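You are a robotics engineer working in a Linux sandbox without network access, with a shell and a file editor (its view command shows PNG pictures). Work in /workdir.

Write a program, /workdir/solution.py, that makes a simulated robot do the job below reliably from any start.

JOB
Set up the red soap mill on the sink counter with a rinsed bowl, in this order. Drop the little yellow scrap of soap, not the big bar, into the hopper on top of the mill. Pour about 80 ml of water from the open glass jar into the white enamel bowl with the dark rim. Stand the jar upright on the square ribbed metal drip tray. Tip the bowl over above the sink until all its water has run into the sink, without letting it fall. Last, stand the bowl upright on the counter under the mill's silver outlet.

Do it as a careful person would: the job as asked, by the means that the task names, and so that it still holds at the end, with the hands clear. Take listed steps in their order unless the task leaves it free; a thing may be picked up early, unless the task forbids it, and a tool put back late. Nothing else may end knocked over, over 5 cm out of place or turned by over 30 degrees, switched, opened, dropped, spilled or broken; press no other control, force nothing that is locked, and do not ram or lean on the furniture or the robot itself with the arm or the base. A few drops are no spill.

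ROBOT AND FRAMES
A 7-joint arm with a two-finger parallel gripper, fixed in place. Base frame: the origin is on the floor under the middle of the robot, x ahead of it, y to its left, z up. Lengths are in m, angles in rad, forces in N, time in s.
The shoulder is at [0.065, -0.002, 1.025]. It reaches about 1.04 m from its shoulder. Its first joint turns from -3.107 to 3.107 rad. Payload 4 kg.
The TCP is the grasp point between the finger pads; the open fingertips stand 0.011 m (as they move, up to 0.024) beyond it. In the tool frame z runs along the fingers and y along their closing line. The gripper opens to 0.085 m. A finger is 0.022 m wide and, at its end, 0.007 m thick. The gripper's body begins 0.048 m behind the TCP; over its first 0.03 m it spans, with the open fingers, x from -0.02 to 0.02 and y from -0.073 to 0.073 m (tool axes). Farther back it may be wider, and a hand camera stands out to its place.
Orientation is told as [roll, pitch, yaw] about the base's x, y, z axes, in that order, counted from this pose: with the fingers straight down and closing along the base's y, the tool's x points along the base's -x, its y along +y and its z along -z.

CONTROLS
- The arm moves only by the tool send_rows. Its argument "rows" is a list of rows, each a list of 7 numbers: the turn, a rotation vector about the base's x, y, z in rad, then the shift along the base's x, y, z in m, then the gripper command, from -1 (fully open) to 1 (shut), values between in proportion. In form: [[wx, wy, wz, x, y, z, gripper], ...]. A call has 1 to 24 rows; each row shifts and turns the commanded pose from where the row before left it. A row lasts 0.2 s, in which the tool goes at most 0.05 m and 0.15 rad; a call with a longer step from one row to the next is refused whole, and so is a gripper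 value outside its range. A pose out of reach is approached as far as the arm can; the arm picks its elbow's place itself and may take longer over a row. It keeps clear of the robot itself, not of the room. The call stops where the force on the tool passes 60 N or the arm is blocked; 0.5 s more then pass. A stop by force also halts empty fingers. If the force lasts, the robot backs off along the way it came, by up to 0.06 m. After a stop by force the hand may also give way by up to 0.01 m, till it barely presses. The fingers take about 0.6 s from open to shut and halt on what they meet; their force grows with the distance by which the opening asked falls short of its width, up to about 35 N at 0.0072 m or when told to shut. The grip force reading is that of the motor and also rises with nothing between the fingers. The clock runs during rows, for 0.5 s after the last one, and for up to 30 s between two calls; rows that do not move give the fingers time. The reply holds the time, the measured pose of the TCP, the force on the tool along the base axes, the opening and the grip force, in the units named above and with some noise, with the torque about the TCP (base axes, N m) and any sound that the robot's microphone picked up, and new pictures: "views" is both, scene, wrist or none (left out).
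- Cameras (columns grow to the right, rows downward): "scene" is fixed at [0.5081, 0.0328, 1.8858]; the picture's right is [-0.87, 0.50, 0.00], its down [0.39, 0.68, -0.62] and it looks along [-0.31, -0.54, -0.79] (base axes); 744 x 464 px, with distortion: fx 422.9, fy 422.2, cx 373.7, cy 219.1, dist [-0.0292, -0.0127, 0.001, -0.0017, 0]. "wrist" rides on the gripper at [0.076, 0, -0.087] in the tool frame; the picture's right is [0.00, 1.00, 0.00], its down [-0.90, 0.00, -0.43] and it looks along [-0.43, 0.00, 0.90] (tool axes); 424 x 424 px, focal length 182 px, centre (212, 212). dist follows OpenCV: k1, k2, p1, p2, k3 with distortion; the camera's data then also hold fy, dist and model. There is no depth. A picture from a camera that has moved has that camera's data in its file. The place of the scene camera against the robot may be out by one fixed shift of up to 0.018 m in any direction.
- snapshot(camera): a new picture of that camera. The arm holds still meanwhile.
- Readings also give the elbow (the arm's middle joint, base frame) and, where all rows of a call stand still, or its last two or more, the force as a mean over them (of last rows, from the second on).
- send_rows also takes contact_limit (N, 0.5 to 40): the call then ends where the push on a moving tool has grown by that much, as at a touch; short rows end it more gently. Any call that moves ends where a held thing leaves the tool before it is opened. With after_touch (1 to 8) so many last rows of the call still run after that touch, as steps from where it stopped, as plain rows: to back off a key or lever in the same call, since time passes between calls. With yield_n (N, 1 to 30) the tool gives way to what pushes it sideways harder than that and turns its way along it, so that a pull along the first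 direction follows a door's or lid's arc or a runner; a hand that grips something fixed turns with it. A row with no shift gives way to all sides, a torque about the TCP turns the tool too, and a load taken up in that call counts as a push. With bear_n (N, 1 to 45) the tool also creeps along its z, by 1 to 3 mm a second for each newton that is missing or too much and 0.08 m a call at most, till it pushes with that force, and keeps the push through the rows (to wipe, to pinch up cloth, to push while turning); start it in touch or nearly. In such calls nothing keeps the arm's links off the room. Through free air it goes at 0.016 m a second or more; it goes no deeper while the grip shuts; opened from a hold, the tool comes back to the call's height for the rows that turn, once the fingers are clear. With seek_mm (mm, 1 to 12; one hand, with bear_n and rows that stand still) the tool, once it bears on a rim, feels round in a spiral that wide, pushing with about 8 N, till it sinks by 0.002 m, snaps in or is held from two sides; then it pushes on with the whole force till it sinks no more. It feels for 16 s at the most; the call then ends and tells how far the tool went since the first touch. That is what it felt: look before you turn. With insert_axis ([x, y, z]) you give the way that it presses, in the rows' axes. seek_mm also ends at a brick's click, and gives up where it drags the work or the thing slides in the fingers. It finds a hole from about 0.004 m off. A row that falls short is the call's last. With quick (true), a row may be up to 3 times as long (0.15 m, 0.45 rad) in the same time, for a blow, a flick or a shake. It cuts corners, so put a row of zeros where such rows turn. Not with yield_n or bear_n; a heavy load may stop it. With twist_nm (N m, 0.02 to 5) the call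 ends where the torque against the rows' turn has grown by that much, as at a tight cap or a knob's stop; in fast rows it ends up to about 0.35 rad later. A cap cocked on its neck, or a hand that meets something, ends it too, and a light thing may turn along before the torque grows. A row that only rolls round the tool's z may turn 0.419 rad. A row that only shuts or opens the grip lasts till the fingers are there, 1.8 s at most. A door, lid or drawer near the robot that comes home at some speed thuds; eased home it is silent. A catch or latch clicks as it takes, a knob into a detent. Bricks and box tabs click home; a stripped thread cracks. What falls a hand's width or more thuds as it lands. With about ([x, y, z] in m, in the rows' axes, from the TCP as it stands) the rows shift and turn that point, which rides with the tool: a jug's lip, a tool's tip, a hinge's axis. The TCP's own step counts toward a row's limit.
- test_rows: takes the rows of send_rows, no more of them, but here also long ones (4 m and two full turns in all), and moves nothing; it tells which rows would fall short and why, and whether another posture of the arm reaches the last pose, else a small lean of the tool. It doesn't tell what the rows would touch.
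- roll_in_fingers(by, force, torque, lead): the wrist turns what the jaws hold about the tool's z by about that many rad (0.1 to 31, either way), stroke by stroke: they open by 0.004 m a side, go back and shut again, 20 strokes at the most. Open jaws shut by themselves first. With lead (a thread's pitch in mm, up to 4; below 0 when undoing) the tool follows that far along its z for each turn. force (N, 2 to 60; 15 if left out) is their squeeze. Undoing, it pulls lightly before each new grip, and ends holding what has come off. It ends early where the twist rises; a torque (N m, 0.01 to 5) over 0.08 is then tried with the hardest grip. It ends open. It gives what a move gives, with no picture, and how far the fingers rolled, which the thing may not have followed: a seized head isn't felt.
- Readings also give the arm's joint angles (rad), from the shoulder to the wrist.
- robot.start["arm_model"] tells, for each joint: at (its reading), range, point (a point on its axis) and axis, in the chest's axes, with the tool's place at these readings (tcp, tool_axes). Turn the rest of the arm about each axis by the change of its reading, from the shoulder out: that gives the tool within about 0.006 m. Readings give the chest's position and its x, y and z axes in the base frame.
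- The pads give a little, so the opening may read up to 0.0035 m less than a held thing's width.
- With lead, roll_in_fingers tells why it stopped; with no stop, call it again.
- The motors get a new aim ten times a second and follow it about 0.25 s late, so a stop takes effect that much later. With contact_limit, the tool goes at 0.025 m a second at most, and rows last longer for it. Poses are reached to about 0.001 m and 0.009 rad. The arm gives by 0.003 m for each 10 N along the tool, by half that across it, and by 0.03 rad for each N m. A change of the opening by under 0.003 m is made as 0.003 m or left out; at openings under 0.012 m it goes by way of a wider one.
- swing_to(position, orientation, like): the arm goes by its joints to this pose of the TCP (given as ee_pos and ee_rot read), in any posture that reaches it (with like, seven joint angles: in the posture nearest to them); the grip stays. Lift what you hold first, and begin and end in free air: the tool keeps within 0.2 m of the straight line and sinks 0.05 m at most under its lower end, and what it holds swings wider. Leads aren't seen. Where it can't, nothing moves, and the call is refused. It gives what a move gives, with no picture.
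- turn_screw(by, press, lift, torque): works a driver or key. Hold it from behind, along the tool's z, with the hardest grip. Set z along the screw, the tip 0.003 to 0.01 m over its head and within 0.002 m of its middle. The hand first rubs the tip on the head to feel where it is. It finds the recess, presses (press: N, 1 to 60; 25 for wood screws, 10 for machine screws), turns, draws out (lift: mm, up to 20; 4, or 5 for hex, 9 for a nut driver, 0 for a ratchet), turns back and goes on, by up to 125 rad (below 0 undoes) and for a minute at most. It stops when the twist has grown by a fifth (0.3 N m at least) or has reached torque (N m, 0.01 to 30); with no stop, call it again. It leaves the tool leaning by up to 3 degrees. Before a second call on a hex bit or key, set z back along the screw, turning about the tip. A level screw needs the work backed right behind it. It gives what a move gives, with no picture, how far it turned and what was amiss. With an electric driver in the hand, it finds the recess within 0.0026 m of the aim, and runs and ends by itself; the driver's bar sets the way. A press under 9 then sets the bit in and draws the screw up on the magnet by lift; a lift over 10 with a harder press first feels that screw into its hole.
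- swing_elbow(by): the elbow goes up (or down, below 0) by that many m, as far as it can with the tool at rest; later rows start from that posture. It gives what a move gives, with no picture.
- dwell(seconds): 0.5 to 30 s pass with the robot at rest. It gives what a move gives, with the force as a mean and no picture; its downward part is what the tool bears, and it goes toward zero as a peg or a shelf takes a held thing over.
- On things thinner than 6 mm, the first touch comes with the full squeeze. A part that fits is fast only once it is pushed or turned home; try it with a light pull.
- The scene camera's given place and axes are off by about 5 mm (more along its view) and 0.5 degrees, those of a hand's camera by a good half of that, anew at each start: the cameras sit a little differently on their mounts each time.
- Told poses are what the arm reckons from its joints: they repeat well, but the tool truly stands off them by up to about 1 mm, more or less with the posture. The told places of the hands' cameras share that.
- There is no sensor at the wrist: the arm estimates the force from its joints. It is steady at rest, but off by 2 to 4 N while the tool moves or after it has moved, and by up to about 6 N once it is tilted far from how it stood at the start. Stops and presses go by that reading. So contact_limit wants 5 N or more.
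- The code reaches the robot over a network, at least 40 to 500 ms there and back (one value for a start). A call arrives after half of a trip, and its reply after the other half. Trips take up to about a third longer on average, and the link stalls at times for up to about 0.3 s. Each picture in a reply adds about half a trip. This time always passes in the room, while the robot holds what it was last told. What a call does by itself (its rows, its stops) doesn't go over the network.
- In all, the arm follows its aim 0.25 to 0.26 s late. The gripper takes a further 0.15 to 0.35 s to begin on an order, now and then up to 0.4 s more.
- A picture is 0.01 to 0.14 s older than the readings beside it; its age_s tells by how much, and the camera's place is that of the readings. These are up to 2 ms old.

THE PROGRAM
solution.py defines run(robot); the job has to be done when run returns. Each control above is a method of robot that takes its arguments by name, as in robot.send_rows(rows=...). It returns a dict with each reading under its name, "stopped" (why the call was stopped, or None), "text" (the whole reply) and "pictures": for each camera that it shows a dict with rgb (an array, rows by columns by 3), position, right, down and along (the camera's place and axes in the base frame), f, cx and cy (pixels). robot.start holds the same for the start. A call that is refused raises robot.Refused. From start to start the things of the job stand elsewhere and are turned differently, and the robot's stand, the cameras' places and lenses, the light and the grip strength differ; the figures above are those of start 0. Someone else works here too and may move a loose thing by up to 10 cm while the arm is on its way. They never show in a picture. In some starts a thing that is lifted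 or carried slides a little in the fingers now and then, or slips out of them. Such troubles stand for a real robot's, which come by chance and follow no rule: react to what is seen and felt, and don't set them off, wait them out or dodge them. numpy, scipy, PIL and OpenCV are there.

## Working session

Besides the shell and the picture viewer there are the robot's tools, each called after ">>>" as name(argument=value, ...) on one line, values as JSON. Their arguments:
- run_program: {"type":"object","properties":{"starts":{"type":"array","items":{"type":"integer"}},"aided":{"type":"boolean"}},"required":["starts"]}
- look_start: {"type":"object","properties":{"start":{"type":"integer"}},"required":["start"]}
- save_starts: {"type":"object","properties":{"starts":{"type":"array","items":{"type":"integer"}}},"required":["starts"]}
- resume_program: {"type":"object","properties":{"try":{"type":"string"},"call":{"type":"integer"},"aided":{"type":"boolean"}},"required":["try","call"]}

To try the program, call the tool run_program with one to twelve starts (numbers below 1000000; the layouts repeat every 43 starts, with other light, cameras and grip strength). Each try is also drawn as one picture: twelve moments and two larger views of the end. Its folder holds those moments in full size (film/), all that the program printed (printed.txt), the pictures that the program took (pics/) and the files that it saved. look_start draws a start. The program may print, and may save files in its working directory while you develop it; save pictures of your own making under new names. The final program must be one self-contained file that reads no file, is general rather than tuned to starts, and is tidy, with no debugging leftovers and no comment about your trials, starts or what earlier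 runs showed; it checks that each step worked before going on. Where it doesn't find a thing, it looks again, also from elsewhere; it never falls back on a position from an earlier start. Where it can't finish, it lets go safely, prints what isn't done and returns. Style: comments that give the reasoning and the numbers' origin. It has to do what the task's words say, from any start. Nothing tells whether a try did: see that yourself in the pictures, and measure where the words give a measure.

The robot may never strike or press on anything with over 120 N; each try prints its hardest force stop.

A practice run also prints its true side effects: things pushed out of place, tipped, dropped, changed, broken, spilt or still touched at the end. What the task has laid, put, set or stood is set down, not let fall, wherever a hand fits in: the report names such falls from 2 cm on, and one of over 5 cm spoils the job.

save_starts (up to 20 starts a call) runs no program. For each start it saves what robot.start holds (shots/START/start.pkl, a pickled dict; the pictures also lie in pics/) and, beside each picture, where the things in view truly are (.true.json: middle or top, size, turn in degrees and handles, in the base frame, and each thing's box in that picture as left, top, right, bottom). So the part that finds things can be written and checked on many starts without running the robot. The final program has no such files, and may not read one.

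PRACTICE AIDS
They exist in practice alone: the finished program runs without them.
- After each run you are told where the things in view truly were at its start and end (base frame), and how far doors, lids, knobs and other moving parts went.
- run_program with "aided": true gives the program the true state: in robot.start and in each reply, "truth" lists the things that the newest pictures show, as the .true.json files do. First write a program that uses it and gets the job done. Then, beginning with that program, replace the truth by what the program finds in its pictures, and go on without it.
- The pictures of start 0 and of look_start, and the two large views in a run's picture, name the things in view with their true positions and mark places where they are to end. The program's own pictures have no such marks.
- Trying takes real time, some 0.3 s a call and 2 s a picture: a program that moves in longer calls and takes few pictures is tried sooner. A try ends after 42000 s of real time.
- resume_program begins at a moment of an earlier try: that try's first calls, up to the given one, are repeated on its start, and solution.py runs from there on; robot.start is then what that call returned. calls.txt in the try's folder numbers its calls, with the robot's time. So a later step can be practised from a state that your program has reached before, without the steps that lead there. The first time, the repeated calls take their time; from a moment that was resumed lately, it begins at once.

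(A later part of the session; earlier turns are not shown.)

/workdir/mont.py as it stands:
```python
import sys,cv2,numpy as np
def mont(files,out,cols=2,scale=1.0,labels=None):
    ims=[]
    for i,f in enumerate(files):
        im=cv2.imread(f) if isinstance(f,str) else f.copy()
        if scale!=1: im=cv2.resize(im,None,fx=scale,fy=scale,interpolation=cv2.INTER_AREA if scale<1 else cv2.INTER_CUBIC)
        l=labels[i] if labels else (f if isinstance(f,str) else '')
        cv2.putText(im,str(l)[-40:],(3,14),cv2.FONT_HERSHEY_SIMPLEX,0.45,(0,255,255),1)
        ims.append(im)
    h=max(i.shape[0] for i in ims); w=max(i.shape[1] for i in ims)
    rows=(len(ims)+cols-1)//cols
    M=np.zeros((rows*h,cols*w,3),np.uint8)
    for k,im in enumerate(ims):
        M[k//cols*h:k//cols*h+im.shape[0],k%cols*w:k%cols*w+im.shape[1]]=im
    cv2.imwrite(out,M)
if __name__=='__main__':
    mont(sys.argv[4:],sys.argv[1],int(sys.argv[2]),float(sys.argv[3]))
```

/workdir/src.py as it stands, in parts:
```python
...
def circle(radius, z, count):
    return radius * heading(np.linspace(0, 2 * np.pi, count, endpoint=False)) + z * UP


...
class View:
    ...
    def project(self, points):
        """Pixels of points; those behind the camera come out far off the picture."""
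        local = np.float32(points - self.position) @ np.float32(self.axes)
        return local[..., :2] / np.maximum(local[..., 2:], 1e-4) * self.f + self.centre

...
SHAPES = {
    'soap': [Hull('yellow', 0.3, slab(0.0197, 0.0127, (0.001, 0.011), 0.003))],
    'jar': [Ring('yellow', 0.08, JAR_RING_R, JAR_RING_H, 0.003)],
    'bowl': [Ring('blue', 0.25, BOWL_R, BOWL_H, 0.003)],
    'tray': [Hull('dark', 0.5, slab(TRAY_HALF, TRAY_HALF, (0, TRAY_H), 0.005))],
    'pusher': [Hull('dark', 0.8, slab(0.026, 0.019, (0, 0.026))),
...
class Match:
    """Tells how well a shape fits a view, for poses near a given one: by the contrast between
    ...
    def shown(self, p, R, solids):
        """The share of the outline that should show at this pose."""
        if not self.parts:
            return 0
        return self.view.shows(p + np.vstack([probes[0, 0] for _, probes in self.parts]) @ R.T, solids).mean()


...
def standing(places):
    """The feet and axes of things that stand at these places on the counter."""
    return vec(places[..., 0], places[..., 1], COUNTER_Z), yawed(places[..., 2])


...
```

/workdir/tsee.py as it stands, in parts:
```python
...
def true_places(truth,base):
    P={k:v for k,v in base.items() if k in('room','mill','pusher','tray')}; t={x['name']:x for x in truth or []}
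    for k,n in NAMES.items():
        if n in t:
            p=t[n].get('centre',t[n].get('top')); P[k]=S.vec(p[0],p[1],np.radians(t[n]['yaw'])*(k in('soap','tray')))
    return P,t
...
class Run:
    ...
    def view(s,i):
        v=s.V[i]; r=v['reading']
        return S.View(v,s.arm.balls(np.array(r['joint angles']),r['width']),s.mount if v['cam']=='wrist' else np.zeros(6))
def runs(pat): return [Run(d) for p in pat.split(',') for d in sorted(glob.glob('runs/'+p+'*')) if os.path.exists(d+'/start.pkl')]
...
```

```bash
cd /workdir && cat tsee.py fitshape.py pv.py wat.py
```

```text
"""offline data for the perception"""
import glob,pickle,re,os,time,numpy as np,cv2
import src as S
from lib import Rof
from mont import mont
np.set_printoptions(precision=4,suppress=True,linewidth=170)
NAMES={'soap':'soap end','jar':'glass jar','bowl':'enamel bowl','tray':'drip tray'}
def tool(r): return np.array(r['ee_pos']),Rof(r)
def true_places(truth,base):
    P={k:v for k,v in base.items() if k in('room','mill','pusher','tray')}; t={x['name']:x for x in truth or []}
    for k,n in NAMES.items():
        if n in t:
            p=t[n].get('centre',t[n].get('top')); P[k]=S.vec(p[0],p[1],np.radians(t[n]['yaw'])*(k in('soap','tray')))
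    return P,t
def oldcal(st):
    from cal import fit,SEG
    return fit(st['pictures']['wrist']['rgb'].mean(2),SEG[[0,1]])[0]
class Run:
    def __init__(s,d):
        from tplan import places_of
        s.d=d; s.st=pickle.load(open(d+'/start.pkl','rb')); s.arm=S.Arm(s.st); s.n=int(re.findall(r'start(\d+)',d)[0]); s.base=places_of(s.n%43)
        s.V=[pickle.load(open(f,'rb')) for f in sorted(glob.glob(d+'/v*.pkl'))]; s.mount=oldcal(s.st)
    def view(s,i):
        v=s.V[i]; r=v['reading']
        return S.View(v,s.arm.balls(np.array(r['joint angles']),r['width']),s.mount if v['cam']=='wrist' else np.zeros(6))
def runs(pat): return [Run(d) for p in pat.split(',') for d in sorted(glob.glob('runs/'+p+'*')) if os.path.exists(d+'/start.pkl')]
def draw(view,rgb,match,p,R,k=2):
    im=cv2.resize(np.ascontiguousarray(rgb[...,::-1]),None,fx=k,fy=k,interpolation=cv2.INTER_CUBIC); e=match.edges(p[None],R[None])[0]; i=0
    for part,pr in match.parts:
        for j in range(pr.shape[2]):
            for sd in range(pr.shape[1]):
                uv=(view.project(p+(pr[0,sd,j]+pr[1,sd,j])/2@R.T)+0.5)*k
                if np.abs(uv).max()<3000: cv2.circle(im,tuple(np.int32(uv)),1,(0,255,0) if e[i]>0.4 else (255,0,255),-1)
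            i+=1
    return im
from tsee import *
from scipy.optimize import minimize
import sys
RS=runs('009,010'); H,Rg,slab,up,ly=S.Hull,S.Ring,S.slab,S.upright,S.lying
def data(name,maxd=0.5,n=40):
    out=[]
    for R in RS:
        for i,v in enumerate(R.V):
            if v['cam']!='wrist' or v['held']==name: continue
            P,t=true_places(v['truth'],R.base)
            if name not in P: continue
            p,A=S.standing(P[name])
            if name in('jar','bowl','soap'):
                x=t[NAMES[name]]
                if x['foot_top_z'][0]>0.915 or x['tilt']>1: continue
                p[2]=x['foot_top_z'][0]
            w=R.view(i)
            if S.norm(p-w.position)<maxd and S.Match(w,S.SHAPES[name],p,A,2).shown(p,A,[])>(0.5 if name!='room' else 0.2): out.append((w,p,A))
    return out[::max(1,len(out)//n)]
def fit(name,make,x0,maxd=0.5):
    D=data(name,maxd); x=np.array(x0,float)
    for gap in (2.5,1.5):
        f=lambda x:-np.mean([S.Match(w,make(*(x/1000)),p,A,gap)(p[None],A[None])[0] for w,p,A in D])
        r=minimize(f,x,method='Nelder-Mead',options=dict(initial_simplex=np.vstack([x,x+1.5*np.eye(len(x))]),xatol=0.05,fatol=1e-4,maxfev=90*len(x))); x=r.x
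    print(name,len(D),x.round(1),'score %.2f from %.2f'%(-r.fun,-f(np.array(x0,float))),flush=True)
if __name__=='__main__':
  if sys.argv[1]=='a':
    fit('soap',lambda a,b,z0,z1,c:[H('yellow',0.3,slab(a,b,(z0,z1),c))],[19.7,12.7,1,11,3],0.3)
    fit('jar',lambda r,h,t:[Rg('yellow',0.08,r,h,t)],[26,159,3])
    fit('bowl',lambda r,h,t:[Rg('blue',0.25,r,h,t)],[59,60,3])
    fit('tray',lambda a,b,z0,z1,c:[H('dark',0.5,slab(a,b,(z0,z1),c))],[85,85,0,12,5])
    fit('pusher',lambda a,b,z1,r,k0,k1:[H('dark',0.8,slab(a,b,(0,z1))),H('red',0.5,up(0,r,(k0,k1)))],[26,19,26,12,66,80])
    fit('room',lambda e,y0,x1,a,b,c,d:[S.Lines(0.25,S.level_edges([(-0.6,y0),(x1,y0),(x1,0.5)],False,-1)+S.level_edges([(a,b),(c,b),(c,d),(a,d)],True,1))],[0,0,1020,-268,90,265,595],2)
  else:
    fit('mill',lambda a,b,z1,x0,x1,r,zc,cx,cr,fx,fr,fh:[H('red',0.5,slab(a,b,(0.15,z1))),H('red',0.5,ly((x0,x1),r,zc)),H('red',0.5,up(cx,cr,(0.01,0.12))),H('red',0.5,up(fx,fr,(0,fh))),H(None,0,ly((-0.092,x0),0.037,0.144))],[31.5,24.5,218,-56,50,36,144,20,19,22,49,10])
"""list / montage of logged views: pv.py run [idx list] [cols] [scale]"""
import sys,glob,pickle,numpy as np
from mont import mont
def views(run): return [pickle.load(open(f,'rb')) for f in sorted(glob.glob(sorted(glob.glob(f'runs/{run}*'),key=len)[0]+'/v*.pkl'))]
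if __name__=='__main__':
    V=views(sys.argv[1])
    if len(sys.argv)==2:
        for i,v in enumerate(V): print(i,v['cam'],v['call'],v['who'],v['held'])
    else:
        I=eval(sys.argv[2]); mont([np.ascontiguousarray(V[i]['rgb'][...,::-1]) for i in I],'v/a.png',int(sys.argv[3]),float(sys.argv[4]),['%d %s'%(i,V[i]['who'][:24]) for i in I])
from pv import *
from lib import proj,Rof
from cal import *
import src as S
def calview(v,x): return adj(v,x) if v['cam']=='wrist' else v
def runcal(run):
    st=pickle.load(open(sorted(glob.glob(f'runs/{run}*'),key=len)[0]+'/start.pkl','rb'))
    return fit(st['pictures']['wrist']['rgb'].mean(2),SEG[[0,1]])[0]
def jarpose(v):
    p=np.array(v['reading']['ee_pos']); R=Rof(v['reading']); return p+R@v['hold'][0],R@v['hold'][1]
def zoom(v,box,k,curves=()):
    u0,v0,u1,v1=box; im=cv2.resize(np.ascontiguousarray(v['rgb'][v0:v1,u0:u1,::-1]),None,fx=k,fy=k,interpolation=cv2.INTER_CUBIC)
    im=np.uint8(np.clip(255*(im/255.)**0.7*1.15,0,255))
    for P,col,lab in curves:
        uv=(proj(v,P)-[u0,v0])*k
        for q in uv: cv2.circle(im,tuple(np.int32(q)),1,col,-1)
        cv2.putText(im,lab,tuple(np.int32(uv[0])+[3,3]),0,0.4,col)
    return im
if __name__=='__main__':
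    V=views('009'); x=runcal('009'); print(x); ims=[]
    for i in (16,30):
        v=calview(V[i],x); p,R=jarpose(v)
        ims.append(zoom(v,(120,90,304,360),3.4))
    cs=[(p+S.circle(0.0295,h,16)@R.T,(0,255,0),'%d'%(h*1000)) for h in (0.003,0.02,0.04,0.06,0.08)]+[(p+S.circle(0.0275,0.162,30)@R.T,(0,0,255),'ring'),(p+S.circle(0.026,0.173,30)@R.T,(255,0,0),'lip')]
    ims.append(zoom(v,(120,90,304,360),3.4,cs))
    mont(ims,'v/a.png',3,1,[16,30,30])
```

```bash
cd /workdir && export OMP_NUM_THREADS=1 OPENBLAS_NUM_THREADS=1 && python3 pv.py 010_start12 && cat mont.py lib.py cal.py && sed -n 1,30p tplan.py && cat mock.py
```

```text
0 wrist 3 find_things>survey>look>look>shoot None
1 scene 4 find_things>survey>look>look>shoot None
2 wrist 6 find_things>survey>look>look>shoot None
3 scene 7 find_things>survey>look>look>shoot None
4 wrist 12 drop_soap>take>pick>look>look>shoot None
5 scene 13 drop_soap>take>pick>look>look>shoot None
6 wrist 15 drop_soap>take>pick>still_there>shoot None
7 wrist 18 drop_soap>take>pick>check_hold>in_hand>shoot soap
8 wrist 22 drop_soap>check_hold>in_hand>shoot soap
9 wrist 23 drop_soap>look>look>shoot soap
10 scene 24 drop_soap>look>look>shoot soap
11 wrist 28 drop_soap>soap_in_hopper>shoot None
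12 wrist 32 pour>take>pick>look>look>shoot None
13 scene 33 pour>take>pick>look>look>shoot None
14 wrist 35 pour>take>pick>still_there>shoot None
15 wrist 39 pour>take>pick>check_hold>in_hand>shoot jar
16 wrist 43 pour>carry>check_hold>in_hand>shoot jar
17 wrist 44 pour>carry>look>look>shoot jar
18 scene 45 pour>carry>look>look>shoot jar
19 wrist 50 pour>_pour_out>tilt>check_hold>in_hand>shoot jar
20 wrist 53 pour>_pour_out>tilt>wait>shoot jar
21 wrist 56 pour>_pour_out>tilt>check_hold>in_hand>shoot jar
22 wrist 61 pour>_pour_out>tilt>check_hold>in_hand>shoot jar
23 wrist 64 pour>_pour_out>tilt>wait>shoot jar
24 wrist 67 pour>_pour_out>tilt>check_hold>in_hand>shoot jar
25 wrist 72 pour>_pour_out>tilt>check_hold>in_hand>shoot jar
26 wrist 76 stand_jar>set_down>carry>check_hold>in_hand>shoot jar
27 wrist 77 stand_jar>set_down>carry>look>look>shoot jar
28 scene 78 stand_jar>set_down>carry>look>look>shoot jar
29 wrist 83 stand_jar>set_down>look>look>shoot None
30 scene 84 stand_jar>set_down>look>look>shoot None
31 wrist 88 tip_bowl>take>pick>look>look>shoot None
32 scene 89 tip_bowl>take>pick>look>look>shoot None
33 wrist 91 tip_bowl>take>pick>still_there>shoot None
34 wrist 95 tip_bowl>take>pick>check_hold>in_hand>shoot bowl
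35 wrist 99 tip_bowl>carry>check_hold>in_hand>shoot bowl
36 wrist 100 tip_bowl>carry>look>look>shoot bowl
37 scene 101 tip_bowl>carry>look>look>shoot bowl
38 wrist 107 tip_bowl>tilt>check_hold>in_hand>shoot bowl
39 wrist 111 stand_bowl>set_down>carry>check_hold>in_hand>shoot bowl
40 wrist 112 stand_bowl>set_down>carry>look>look>shoot bowl
41 scene 113 stand_bowl>set_down>carry>look>look>shoot bowl
42 wrist 118 stand_bowl>set_down>look>look>shoot None
43 scene 119 stand_bowl>set_down>look>look>shoot None
import sys,cv2,numpy as np
def mont(files,out,cols=2,scale=1.0,labels=None):
    ims=[]
    for i,f in enumerate(files):
        im=cv2.imread(f) if isinstance(f,str) else f.copy()
        if scale!=1: im=cv2.resize(im,None,fx=scale,fy=scale,interpolation=cv2.INTER_AREA if scale<1 else cv2.INTER_CUBIC)
        l=labels[i] if labels else (f if isinstance(f,str) else '')
        cv2.putText(im,str(l)[-40:],(3,14),cv2.FONT_HERSHEY_SIMPLEX,0.45,(0,255,255),1)
        ims.append(im)
    h=max(i.shape[0] for i in ims); w=max(i.shape[1] for i in ims)
    rows=(len(ims)+cols-1)//cols
    M=np.zeros((rows*h,cols*w,3),np.uint8)
    for k,im in enumerate(ims):
        M[k//cols*h:k//cols*h+im.shape[0],k%cols*w:k%cols*w+im.shape[1]]=im
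    cv2.imwrite(out,M)
if __name__=='__main__':
    mont(sys.argv[4:],sys.argv[1],int(sys.argv[2]),float(sys.argv[3]))
"""Development helpers (not part of the final program)."""
import numpy as np, pickle, json, cv2
from scipy.spatial.transform import Rotation as Rot
R0=np.diag([-1.,1,-1])
def Rof(r): return Rot.from_euler('xyz',r['ee_rot']).as_matrix()@R0
def eul(R): return Rot.from_matrix(R@R0.T).as_euler('xyz').tolist()
def rv(v): return Rot.from_rotvec(v).as_matrix()
def unit(v): v=np.asarray(v,float); return v/np.linalg.norm(v)
def toolR(az,pitch,roll=0):
    """z points along azimuth az, pitch below the horizon; camera (x) up/outward"""
    z=np.array([np.cos(az)*np.cos(pitch),np.sin(az)*np.cos(pitch),-np.sin(pitch)])
    x=np.array([np.cos(az)*np.sin(pitch),np.sin(az)*np.sin(pitch),np.cos(pitch)])
    return np.array([x,np.cross(z,x),z]).T@rv([0,0,roll])
CAMP=np.array([0.0763,0,-0.0868]); CAMT=np.arcsin(0.4304)
def look(cam,target,roll=0,az=None):
    d=unit(np.array(target)-cam)
    if az is None: az=np.arctan2(d[1],d[0])
    pitch=np.arctan2(-d[2],d[0]*np.cos(az)+d[1]*np.sin(az))
    R=toolR(az,pitch-CAMT)
    R=rv(d*roll)@R
    return np.array(cam)-R@CAMP,R
class Arm:
    def __init__(s,start):
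        m=start['arm_model']; s.at=np.array(m['at']); s.lo,s.hi=np.array(m['range']).T
        s.ax=np.array([unit(a) for a in m['axis']]); s.pt=np.array(m['point'])+start['chest position']
        s.tcp=np.array(m['tcp'])+start['chest position']; s.R=np.array(m['tool_axes']).T
        s.R=Rot.from_matrix(s.R).as_matrix()
    def fk(s,q):
        R=np.eye(3);t=np.zeros(3);P=[];A=[]
        for i in range(7):
            P.append(R@s.pt[i]+t);A.append(R@s.ax[i])
            Ri=cv2.Rodrigues(s.ax[i]*(q[i]-s.at[i]))[0]
            t=t+R@(s.pt[i]-Ri@s.pt[i]);R=R@Ri
        return R@s.tcp+t,R@s.R,np.array(P),np.array(A)
    def ik(s,p,R,q,n=60,lim=True):
        q=np.array(q,float)
        for k in range(n):
            pp,RR,P,A=s.fk(q)
            e=np.r_[p-pp,cv2.Rodrigues(R@RR.T)[0].ravel()]
            if np.abs(e).max()<1e-4: return q
            J=np.vstack([np.cross(A,pp-P).T,A.T])
            dq=J.T@np.linalg.solve(J@J.T+1e-4*np.eye(6),e)
            q+=dq*min(1,0.3/np.abs(dq).max())
            if lim: q=np.clip(q,s.lo+0.02,s.hi-0.02)
        return None
def T(r): return {x['name']:x for x in r['truth']}
def frame(t):
    h=t['soap mill hopper']; a=np.radians(h['yaw'])
    o=np.array(h['top'],float); o[2]=0
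    return o,rv([0,0,a]),a
class Bot:
    def __init__(s,robot):
        s.robot=robot; s.r=robot.start; s.arm=Arm(robot.start); s.g=-1; s.log=[]
        s.p=np.array(s.r['ee_pos']); s.R=Rof(s.r); s.n=0
    def took(s,r):
        s.r=r; s.q=np.array(r['joint angles']); return r
    def sync(s): s.p=np.array(s.r['ee_pos']); s.R=Rof(s.r)
    def move(s,p=None,R=None,g=None,v=0.04,w=0.12,**kw):
        p=s.p if p is None else np.array(p,float); R=s.R if R is None else R
        if g is not None: s.g=g
        dp=p-s.p; dw=Rot.from_matrix(R@s.R.T).as_rotvec()
        n=max(1,int(np.ceil(max(np.linalg.norm(dp)/v,np.linalg.norm(dw)/w))))
        row=list(dw/n)+list(dp/n)+[s.g]
        while n>0:
            q0=s.r['joint angles']
            r=s.took(s.robot.send_rows(rows=[row]*min(n,24),**kw)); 
            s.log.append((q0,row,min(n,24),r['joint angles'])); n-=24
            if r['stopped']: print('stopped',r['stopped']); s.sync(); return r
        s.p,s.R=p,R
        e=np.linalg.norm(p-r['ee_pos']); a=Rot.from_matrix(R@Rof(r).T).magnitude()
        if e>0.004 or a>0.02: print('short',e,a,r['joint angles']); s.sync()
        return r
    def swing(s,p,R,like=None):
        kw={} if like is None else dict(like=list(map(float,like)))
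        r=s.took(s.robot.swing_to(position=list(map(float,p)),orientation=eul(R),**kw)); s.sync(); return r
    def snap(s,name,cam='wrist'):
        r=s.robot.snapshot(camera=cam); d=dict(r['pictures'][cam]); d['truth']=r.get('truth'); d['ee_pos']=s.r['ee_pos']; d['ee_rot']=s.r['ee_rot'];d['width']=s.r['width']
        pickle.dump(d,open(name+'.pkl','wb')); cv2.imwrite(name+'.png',d['rgb'][...,::-1]); return d
def proj(c,P):
    P=np.asarray(P,float)-c['position']; z=P@c['along']; x=P@c['right']/z; y=P@c['down']/z
    if 'dist' in c:
        k1,k2,p1,p2,k3=c['dist']; r2=np.minimum(x*x+y*y,3); k=1+k1*r2+k2*r2**2+k3*r2**3
        x,y=x*k+2*p1*x*y+p2*(r2+2*x*x),y*k+p1*(r2+2*y*y)+2*p2*x*y
    return np.stack([c['cx']+c['f']*x,c['cy']+c.get('fy',c['f'])*y],-1)
def ray(c,uv):
    uv=np.asarray(uv,float); K=np.array([[c['f'],0,c['cx']],[0,c.get('fy',c['f']),c['cy']],[0,0,1]])
    xy=cv2.undistortPoints(uv.reshape(-1,1,2),K,np.array(c.get('dist',np.zeros(5)),float)).reshape(uv.shape)
    return xy[...,:1]*c['right']+xy[...,1:]*c['down']+c['along']
def onz(c,uv,z):
    d=ray(c,uv); return c['position']+d*((z-c['position'][2])/d[...,2:])
import fing2
from fing2 import *
fing2.NS=[8,12]
def camcal(s):
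    g=pickle.load(open(f'shots/{s}/start.pkl','rb'))['pictures']['wrist']['rgb'].mean(2)
    return fit(g,SEG[[0,1]])[0]
import sys,time,pickle,numpy as np
import src as S, lay
np.set_printoptions(precision=2,suppress=True,linewidth=170)
def places_of(s):
    t=lay.truth(s)
    if 'soap end' not in t: t={**lay.truth(s+43 if s+43<60 else s),**t}
    o,F,yaw=lay.frame(t); a=np.radians(yaw)
    pl=lambda p,y:np.array([p[0],p[1],y])
    P=dict(room=pl(o+F@[-0.72,-0.15,0],a),mill=pl(o,a),pusher=pl(o+F@[-0.03,0.14,0],a))
    for k,n in (('soap','soap end'),('jar','glass jar'),('bowl','enamel bowl'),('tray','drip tray')):
        if n in t: P[k]=pl(lay.P(t[n]),np.radians(t[n]['yaw']))
    return P
def one(s,which):
    st=pickle.load(open(f'shots/{s}/start.pkl','rb')); arm=S.Arm(st); P=places_of(s); out='%2d'%s; yaw=P['room'][2]
    D=lambda a:int(round(np.degrees(S.wrap(a-yaw))))
    if 's' in which and 'soap' in P:
        t=time.time()
        try:
            w=S.soap_grips(arm,P); n=len(w); w=w.best(1); out+=' soap n%3d c%.1f p%3d o%d'%(n,w.cost[0],np.degrees(w.pitch[0]),w.opening[0]*1000)
            d=S.soap_drops(S.Ways.one(hold_p=w.hold_p[0],hold_R=w.hold_R[0]),arm,P,w.size[0]).best(1); out+=' drop c%.1f az%3d p%2d'%(d.cost[0],np.degrees(d.azimuth[0]),np.degrees(d.pitch[0]))
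        except S.Failed as e:
            out+=' SOAP FAIL '
            try: n,sp,_=S.clearing(arm,P,S.soap_grips,['jar','bowl']); out+=' clear %s %s'%(n,S.to_local(P['mill'],sp)[:2]); P[n]=sp
            except S.Failed: out+=' NO CLEARING'
        out+=' %.0fs |'%(time.time()-t)
    P.pop('soap',None)
    if 'j' in which:
        t=time.time()
        try:
            w=S.jar_ways(arm,P); n=len(w); w=w.best(1); out+=' jar n%3d c%4.1f az%4d h%.2f pour%4d/%+d tray%4d zmax%.2f'%(n,w.cost[0],D(w.azimuth[0]),w.height[0],D(w.toward[0]),w.side[0],D(w.facing[0]),w.route_p[0,3:,2].max())
"""Kinematic stand-in for the robot: tests the job's logic and planning offline, with perfect eyes."""
import sys,time,pickle,io,contextlib,traceback,numpy as np
import src as S
from tplan import places_of
from scipy.spatial.transform import Rotation as Rot
class Mock:
    class Refused(Exception): pass
    def __init__(s,n,P):
        s.start=pickle.load(open(f'shots/{n}/start.pkl','rb')); s.arm=S.Arm(s.start); s.q=np.array(s.start['joint angles']); s.P=P; s.w=0.085; s.held=None; s.calls=0; s.travel=0; s.minroom=1
    def reply(s):
        p,R,_,_=s.arm.forward(s.q[None]); s.p,s.R=p[0],R[0]; s.calls+=1
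        return {'joint angles':s.q.copy(),'ee_pos':s.p,'ee_rot':Rot.from_matrix(s.R@S.TOOL_DOWN).as_euler('xyz'),'width':s.w,'stopped':None,'mean force':[0,0,0]}
    def swing_to(s,position,orientation,like): s.travel+=np.abs(s.q-like).max(); s.q=np.array(like); return s.reply()
    def dwell(s,seconds): return s.reply()
    def send_rows(s,rows,**kw):
        s.reply(); p,R=s.p,s.R
        for r in rows:
            assert np.linalg.norm(r[:3])<=0.15 and np.linalg.norm(r[3:6])<=0.05
            for k in range(3):
                p=p+np.array(r[3:6])/3; R=S.turn(np.array(r[:3])/3)@R; s.q=s.arm.track(s.q[None],p[None],R[None])[0]
            if s.arm.limit_room(s.q[None])[0]<0.02: print('LIMIT',s.q)
        s.reply(); w=(1-rows[-1][6])*0.085/2
        if s.held and w>s.size:
            if s.held!='soap' or (s.p+s.R@s.hp)[2]<1: s.P[s.held]=(s.p+s.R@s.hp)*[1,1,0]
            s.held=None
        elif not s.held and w<s.w-0.003:
            for n,sizes,h,rr in (('soap',(0.04,0.026),0.02,0.025),('jar',(0.064,),0.11,0.05),('bowl',(0.003,),0.06,0.07)):
                for size in sizes:
                    if n in s.P and w<size<s.w and (n!='soap' or abs(w+0.01-size)<0.002) and np.linalg.norm(S.foot(s.P[n])+h*S.UP-s.p)<rr:
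                        s.held,s.size=n,size; s.hp=s.R.T@(S.foot(s.P.pop(n))-s.p)
        s.w=s.size if s.held else w
        return s.reply()
class Eyes:
    def __init__(s,robot,motion): s.robot,s.places=robot,{}
    def find_room(s): s.places['room']=s.robot.P['room']
    def look(s,names,*a): s.places.update({n:s.robot.P[n].copy() for n in names if n in s.robot.P})
    def in_hand(s,name,hp,hR): return (hp,hR) if s.robot.held==name else None
    def still_there(s,name): return True
    def soap_in_hopper(s): return True
S.Eyes=Eyes
S.Job.pour_out=lambda self,way:self.tilt(lambda t:S.pour_pose(way,self.places['bowl'],t),S.POUR_TILTS,1,0.4)
def shaken(P,rng):
    """move one loose thing by up to 10 cm to a free place"""
    n=rng.choice(['soap','jar','bowl']); r={'soap':0.024,'jar':0.033,'bowl':0.062}[n]
    for _ in range(200):
        p=P[n]+S.heading(rng.uniform(0,7))*rng.uniform(0.04,0.1); l=S.to_local(P['room'],S.foot(p))
        pts=S.foot(p)+np.arange(0.005,{'soap':0.012,'jar':0.17,'bowl':0.06}[n],0.01)[:,None]*S.UP
        if l[1]>r and l[0]>0.27+r and all(so.distance(pts).min()>r+0.005 for k,v in P.items() if k not in(n,'room') for so in S.thing_solids(k,v)):
            P[n]=p; return n
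def one(n,seed=None):
    P=places_of(n); P.setdefault('soap',S.to_world(P['mill'],[-0.2,-0.1,0])); tag=''
    if seed is not None: tag=shaken(P,np.random.default_rng(seed*100+n))
    m=Mock(n,P); t=time.process_time(); o=io.StringIO()
    with contextlib.redirect_stdout(o):
        try: S.run(m)
        except Exception: print(traceback.format_exc()[-700:])
    return '%2d %s calls %d swing %.0f cpu %.0f | '%(n,tag,m.calls,m.travel,time.process_time()-t)+o.getvalue().strip().replace('\n',' / ')[:900]
def _one(a): return one(*a)
if __name__=='__main__':
    from multiprocessing import Pool
    with Pool(2) as p:
        for o in p.imap(_one,[(n,int(sys.argv[2]) if len(sys.argv)>2 else None) for n in eval(sys.argv[1])]): print(o,flush=True)
```

```bash
cd /workdir && export OMP_NUM_THREADS=1 OPENBLAS_NUM_THREADS=1 && python3 pv.py 010_start12 "[0,2,4,7,9,13]" 3 1.2
```

```text
(no output)
```

View /workdir/v/a.png

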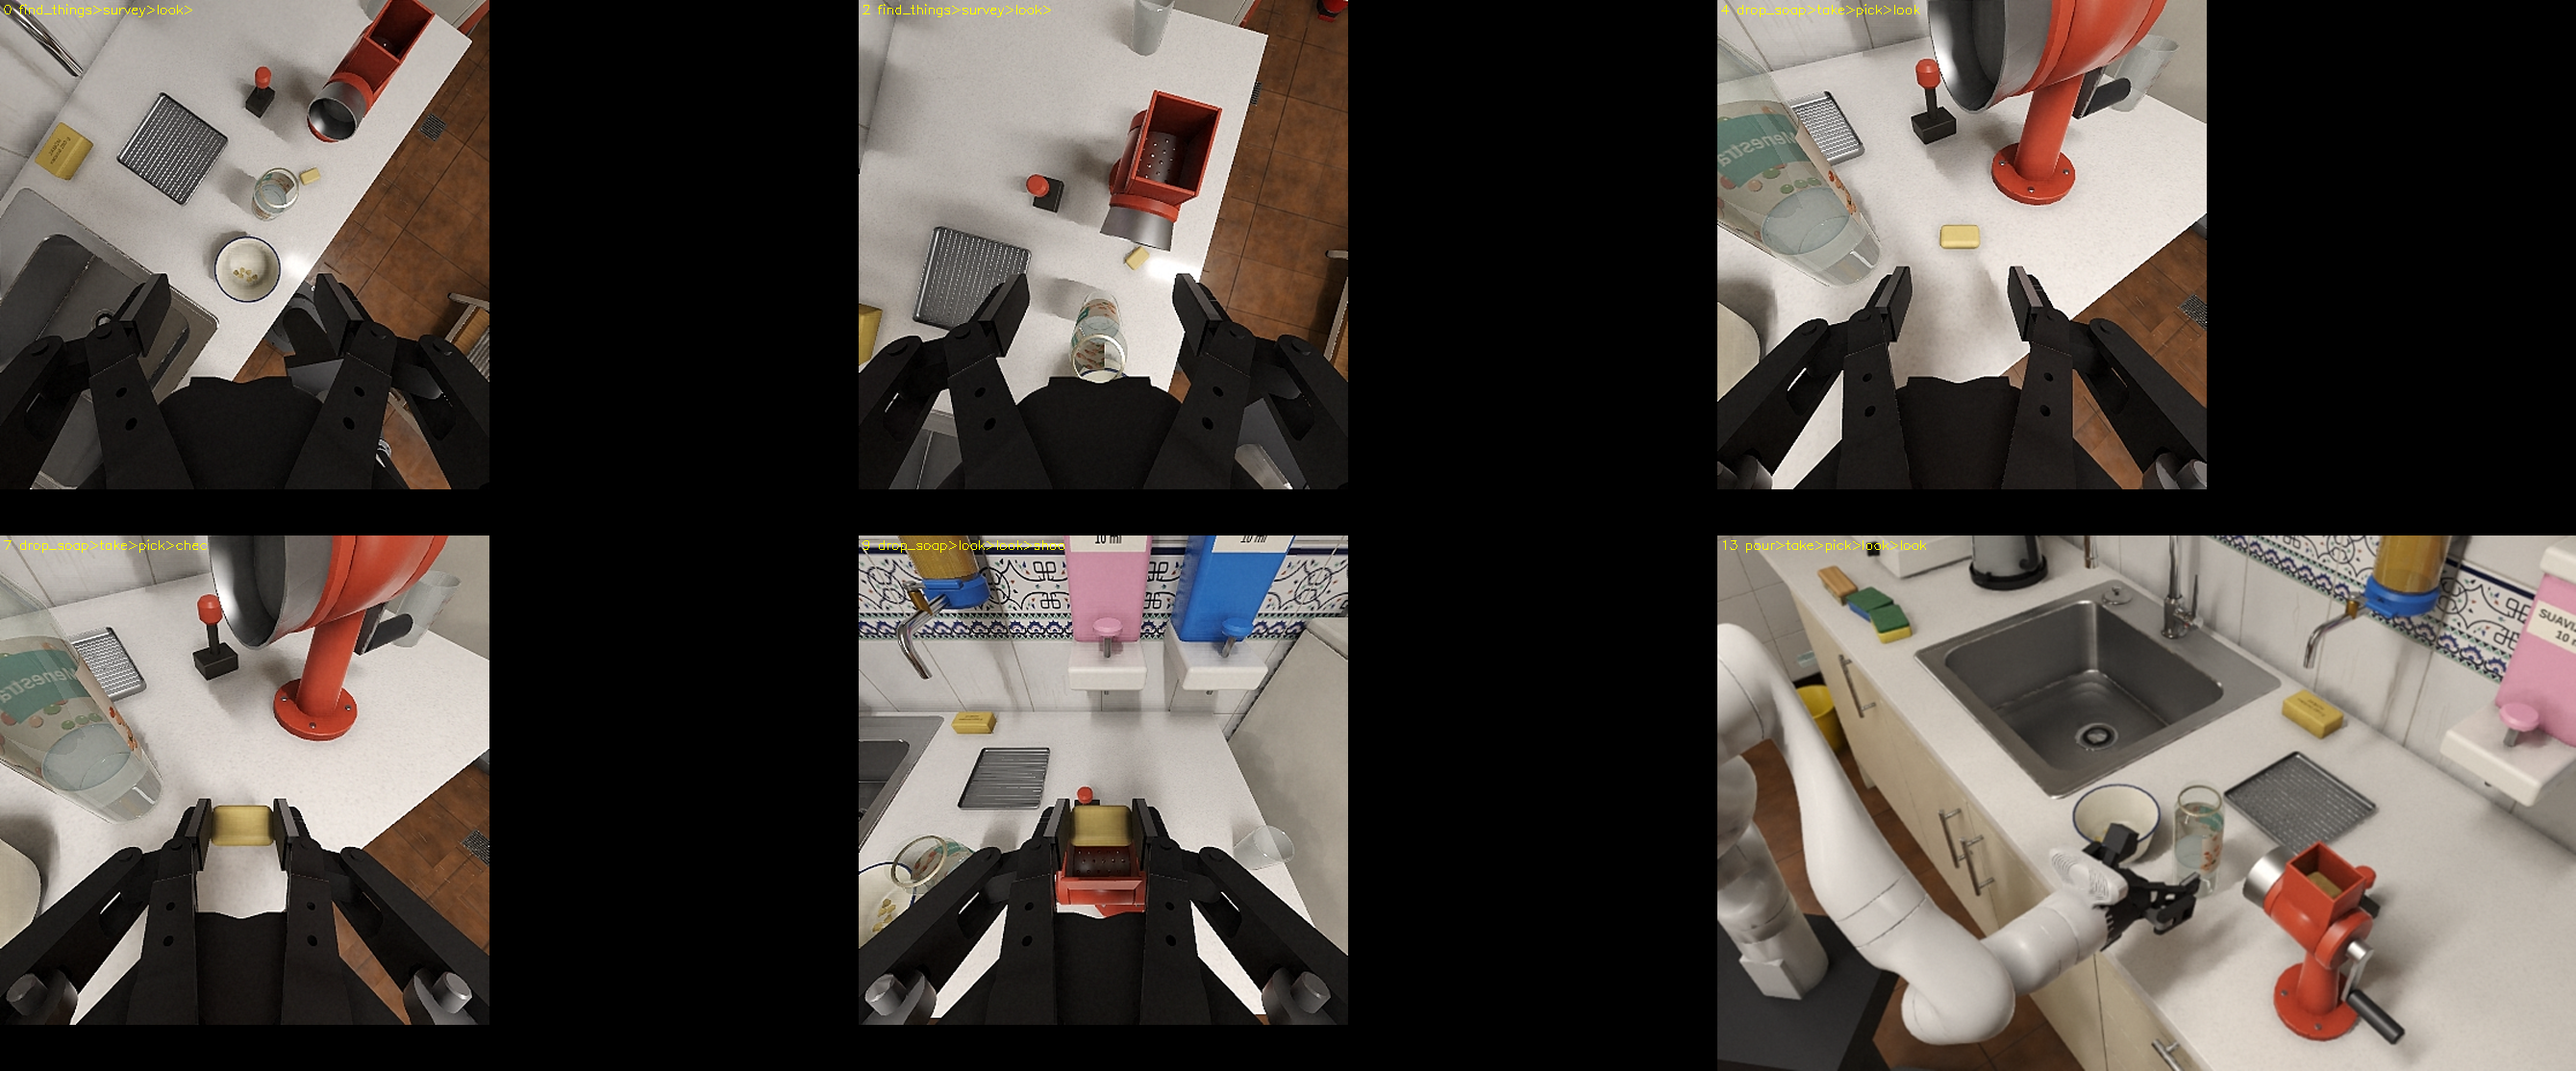

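```bash
cd /workdir && export OMP_NUM_THREADS=1 OPENBLAS_NUM_THREADS=1 && cat > jcrop.py <<'E'
from tsee import *
import sys
RS=runs(sys.argv[1]); ims=[];L=[]
for R in RS:
    for i,v in enumerate(R.V):
        if v['held']=='jar': continue
        P,t=true_places(v['truth'],R.base)
        if 'jar' not in P: continue
        p,A=S.standing(P['jar']); w=R.view(i)
        if S.Match(w,S.SHAPES['jar'],p,A,2).shown(p,A,[])<0.5: continue
        if v['cam']=='scene' and i>3: continue
        uv=w.project(p+np.vstack([S.circle(0.036,0,12),S.circle(0.036,0.175,12)])); c=(uv.min(0)+uv.max(0))/2; h=min((uv.max(0)-uv.min(0)).max()/2+4,150)
        M=np.array([[100/h,0,100-c[0]*100/h],[0,100/h,100-c[1]*100/h]]); ims.append(cv2.warpAffine(np.ascontiguousarray(v['rgb'][...,::-1]),M,(200,200),flags=cv2.INTER_CUBIC)); L.append('%d/%d %s'%(R.n,i,v['cam'][0]))
print(len(ims)); mont(ims[:54],'v/a.png',9,1,L)
E
python3 jcrop.py 009,010
```

```text
39
```

View /workdir/v/a.png

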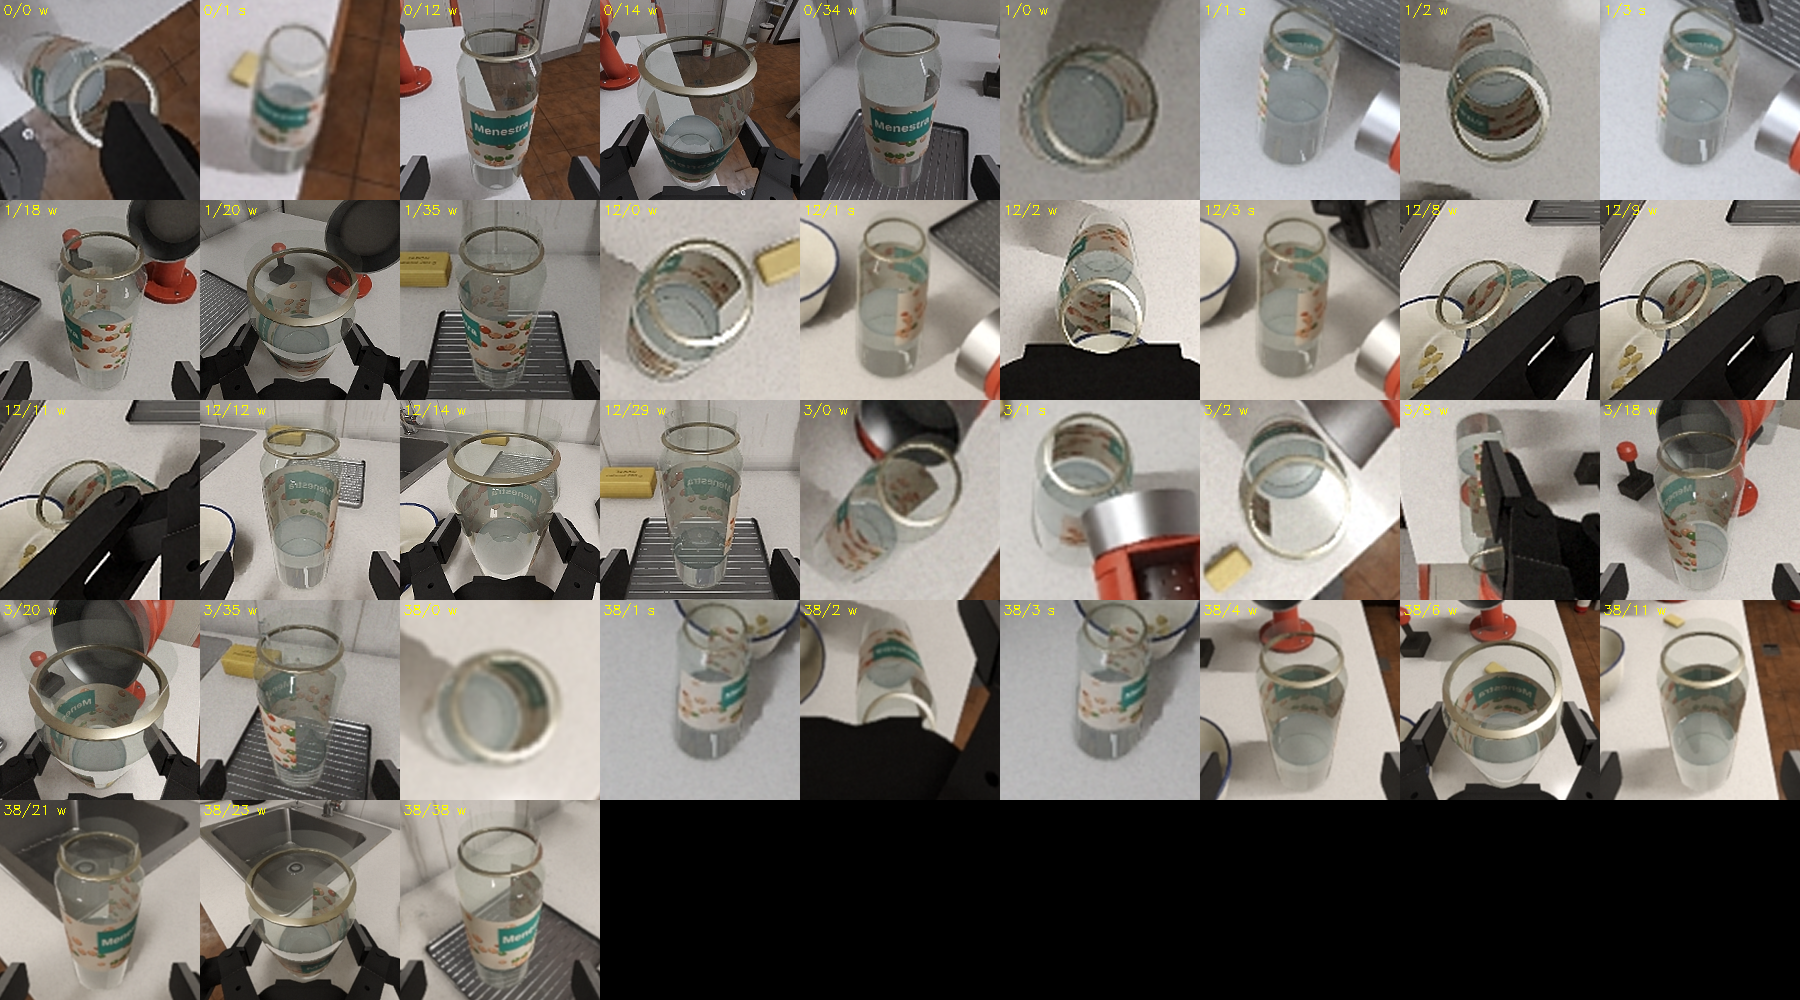

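```bash
cd /workdir && export OMP_NUM_THREADS=1 OPENBLAS_NUM_THREADS=1 && cat > wcrop.py <<'E'
from tsee import *
import sys
RS=runs(sys.argv[1]); ims=[];L=[]
for R in RS:
    I=[i for i,v in enumerate(R.V) if v['held']=='jar' and v['cam']=='wrist' and v['who'].startswith('pour') and 'check_hold' in v['who']]
    for i in [I[-6],I[-3],I[-1]]:
        v=R.V[i]; im=cv2.resize(np.ascontiguousarray(v['rgb'][60:360,122:302,::-1]),None,fx=1.8,fy=1.8,interpolation=cv2.INTER_CUBIC); ims.append(np.uint8(np.clip(255*(im/255.)**0.7*1.1,0,255))); L.append('%d/%d'%(R.n,i))
print(v['truth']); mont(ims,'v/a.png',6,1,L)
E
python3 wcrop.py 010
```

```text
[{'name': 'soap end', 'centre': [0.059, -0.701, 1.091], 'size': [0.04, 0.026, 0.012], 'yaw': 42.0, 'tilt': 11, 'foot_top_z': [1.082, 1.099]}, {'name': 'soap mill hopper', 'top': [0.057, -0.693, 1.086], 'size': [0.058, 0.044], 'yaw': -135.0}, {'name': 'glass jar', 'centre': [0.356, -0.487, 1.043], 'size': [0.064, 0.064, 0.173], 'yaw': -75.0, 'tilt': 0, 'foot_top_z': [0.957, 1.13]}, {'name': 'enamel bowl', 'centre': [0.301, -0.583, 0.94], 'size': [0.12, 0.12, 0.061], 'yaw': 41.0, 'tilt': 0, 'foot_top_z': [0.91, 0.971]}, {'name': 'drip tray', 'top': [0.419, -0.716, 0.911], 'size': [0.15, 0.15], 'yaw': 135.0}, {'name': 'sink bowl', 'centre': [0.683, -0.302, 0.752], 'size': [0.468, 0.381, 0.316], 'yaw': -135.0, 'tilt': 0, 'foot_top_z': [0.594, 0.91]}, {'name': 'mill catch spot', 'top': [0.119, -0.631, 0.91], 'size': [0.124, 0.124], 'yaw': 135.0}, {'name': 'ribbed drip tray', 'centre': [0.419, -0.716, 0.916], 'size': [0.17, 0.17, 0.012], 'yaw': 135.0, 'tilt': 0, 'foot_top_z': [0.91, 0.922]}, {'name': 'iron water filter tap', 'centre': [0.417, -0.757, 1.229], 'handles': [[0.406, -0.768, 1.23]], 'moves': 'turns', 'axis': [0.0, 0.0, 1.0], 'pivot':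 [0.438, -0.735, 1.21], 'now': 0.0, 'shut_open': [0.0, 90.0]}, {'name': 'soap mill pusher', 'centre': [0.177, -0.771, 0.951], 'size': [0.052, 0.038, 0.082], 'yaw': -135.0, 'tilt': 0, 'foot_top_z': [0.91, 0.992], 'handles': [[0.177, -0.771, 0.981]]}, {'name': 'soap mill crank', 'centre': [0.045, -0.705, 1.045], 'handles': [[-0.018, -0.767, 0.98]], 'moves': 'turns', 'axis': [0.71, 0.71, 0.0], 'pivot': [0.021, -0.728, 1.055], 'now': 0.0, 'shut_open': [0.0, 360.0]}, {'name': 'laundry soap bar', 'centre': [0.631, -0.744, 0.927], 'size': [0.095, 0.055, 0.034], 'yaw': -135.0, 'tilt': 0, 'foot_top_z': [0.91, 0.944]}, {'name': 'top wash counter drawer', 'centre': [0.119, -0.767, 0.787], 'handles': [[-0.054, -0.594, 0.805]], 'moves': 'slides', 'axis': [-0.71, 0.71, 0.0], 'now': 0.0, 'shut_open': [0.0, 0.475]}]
```

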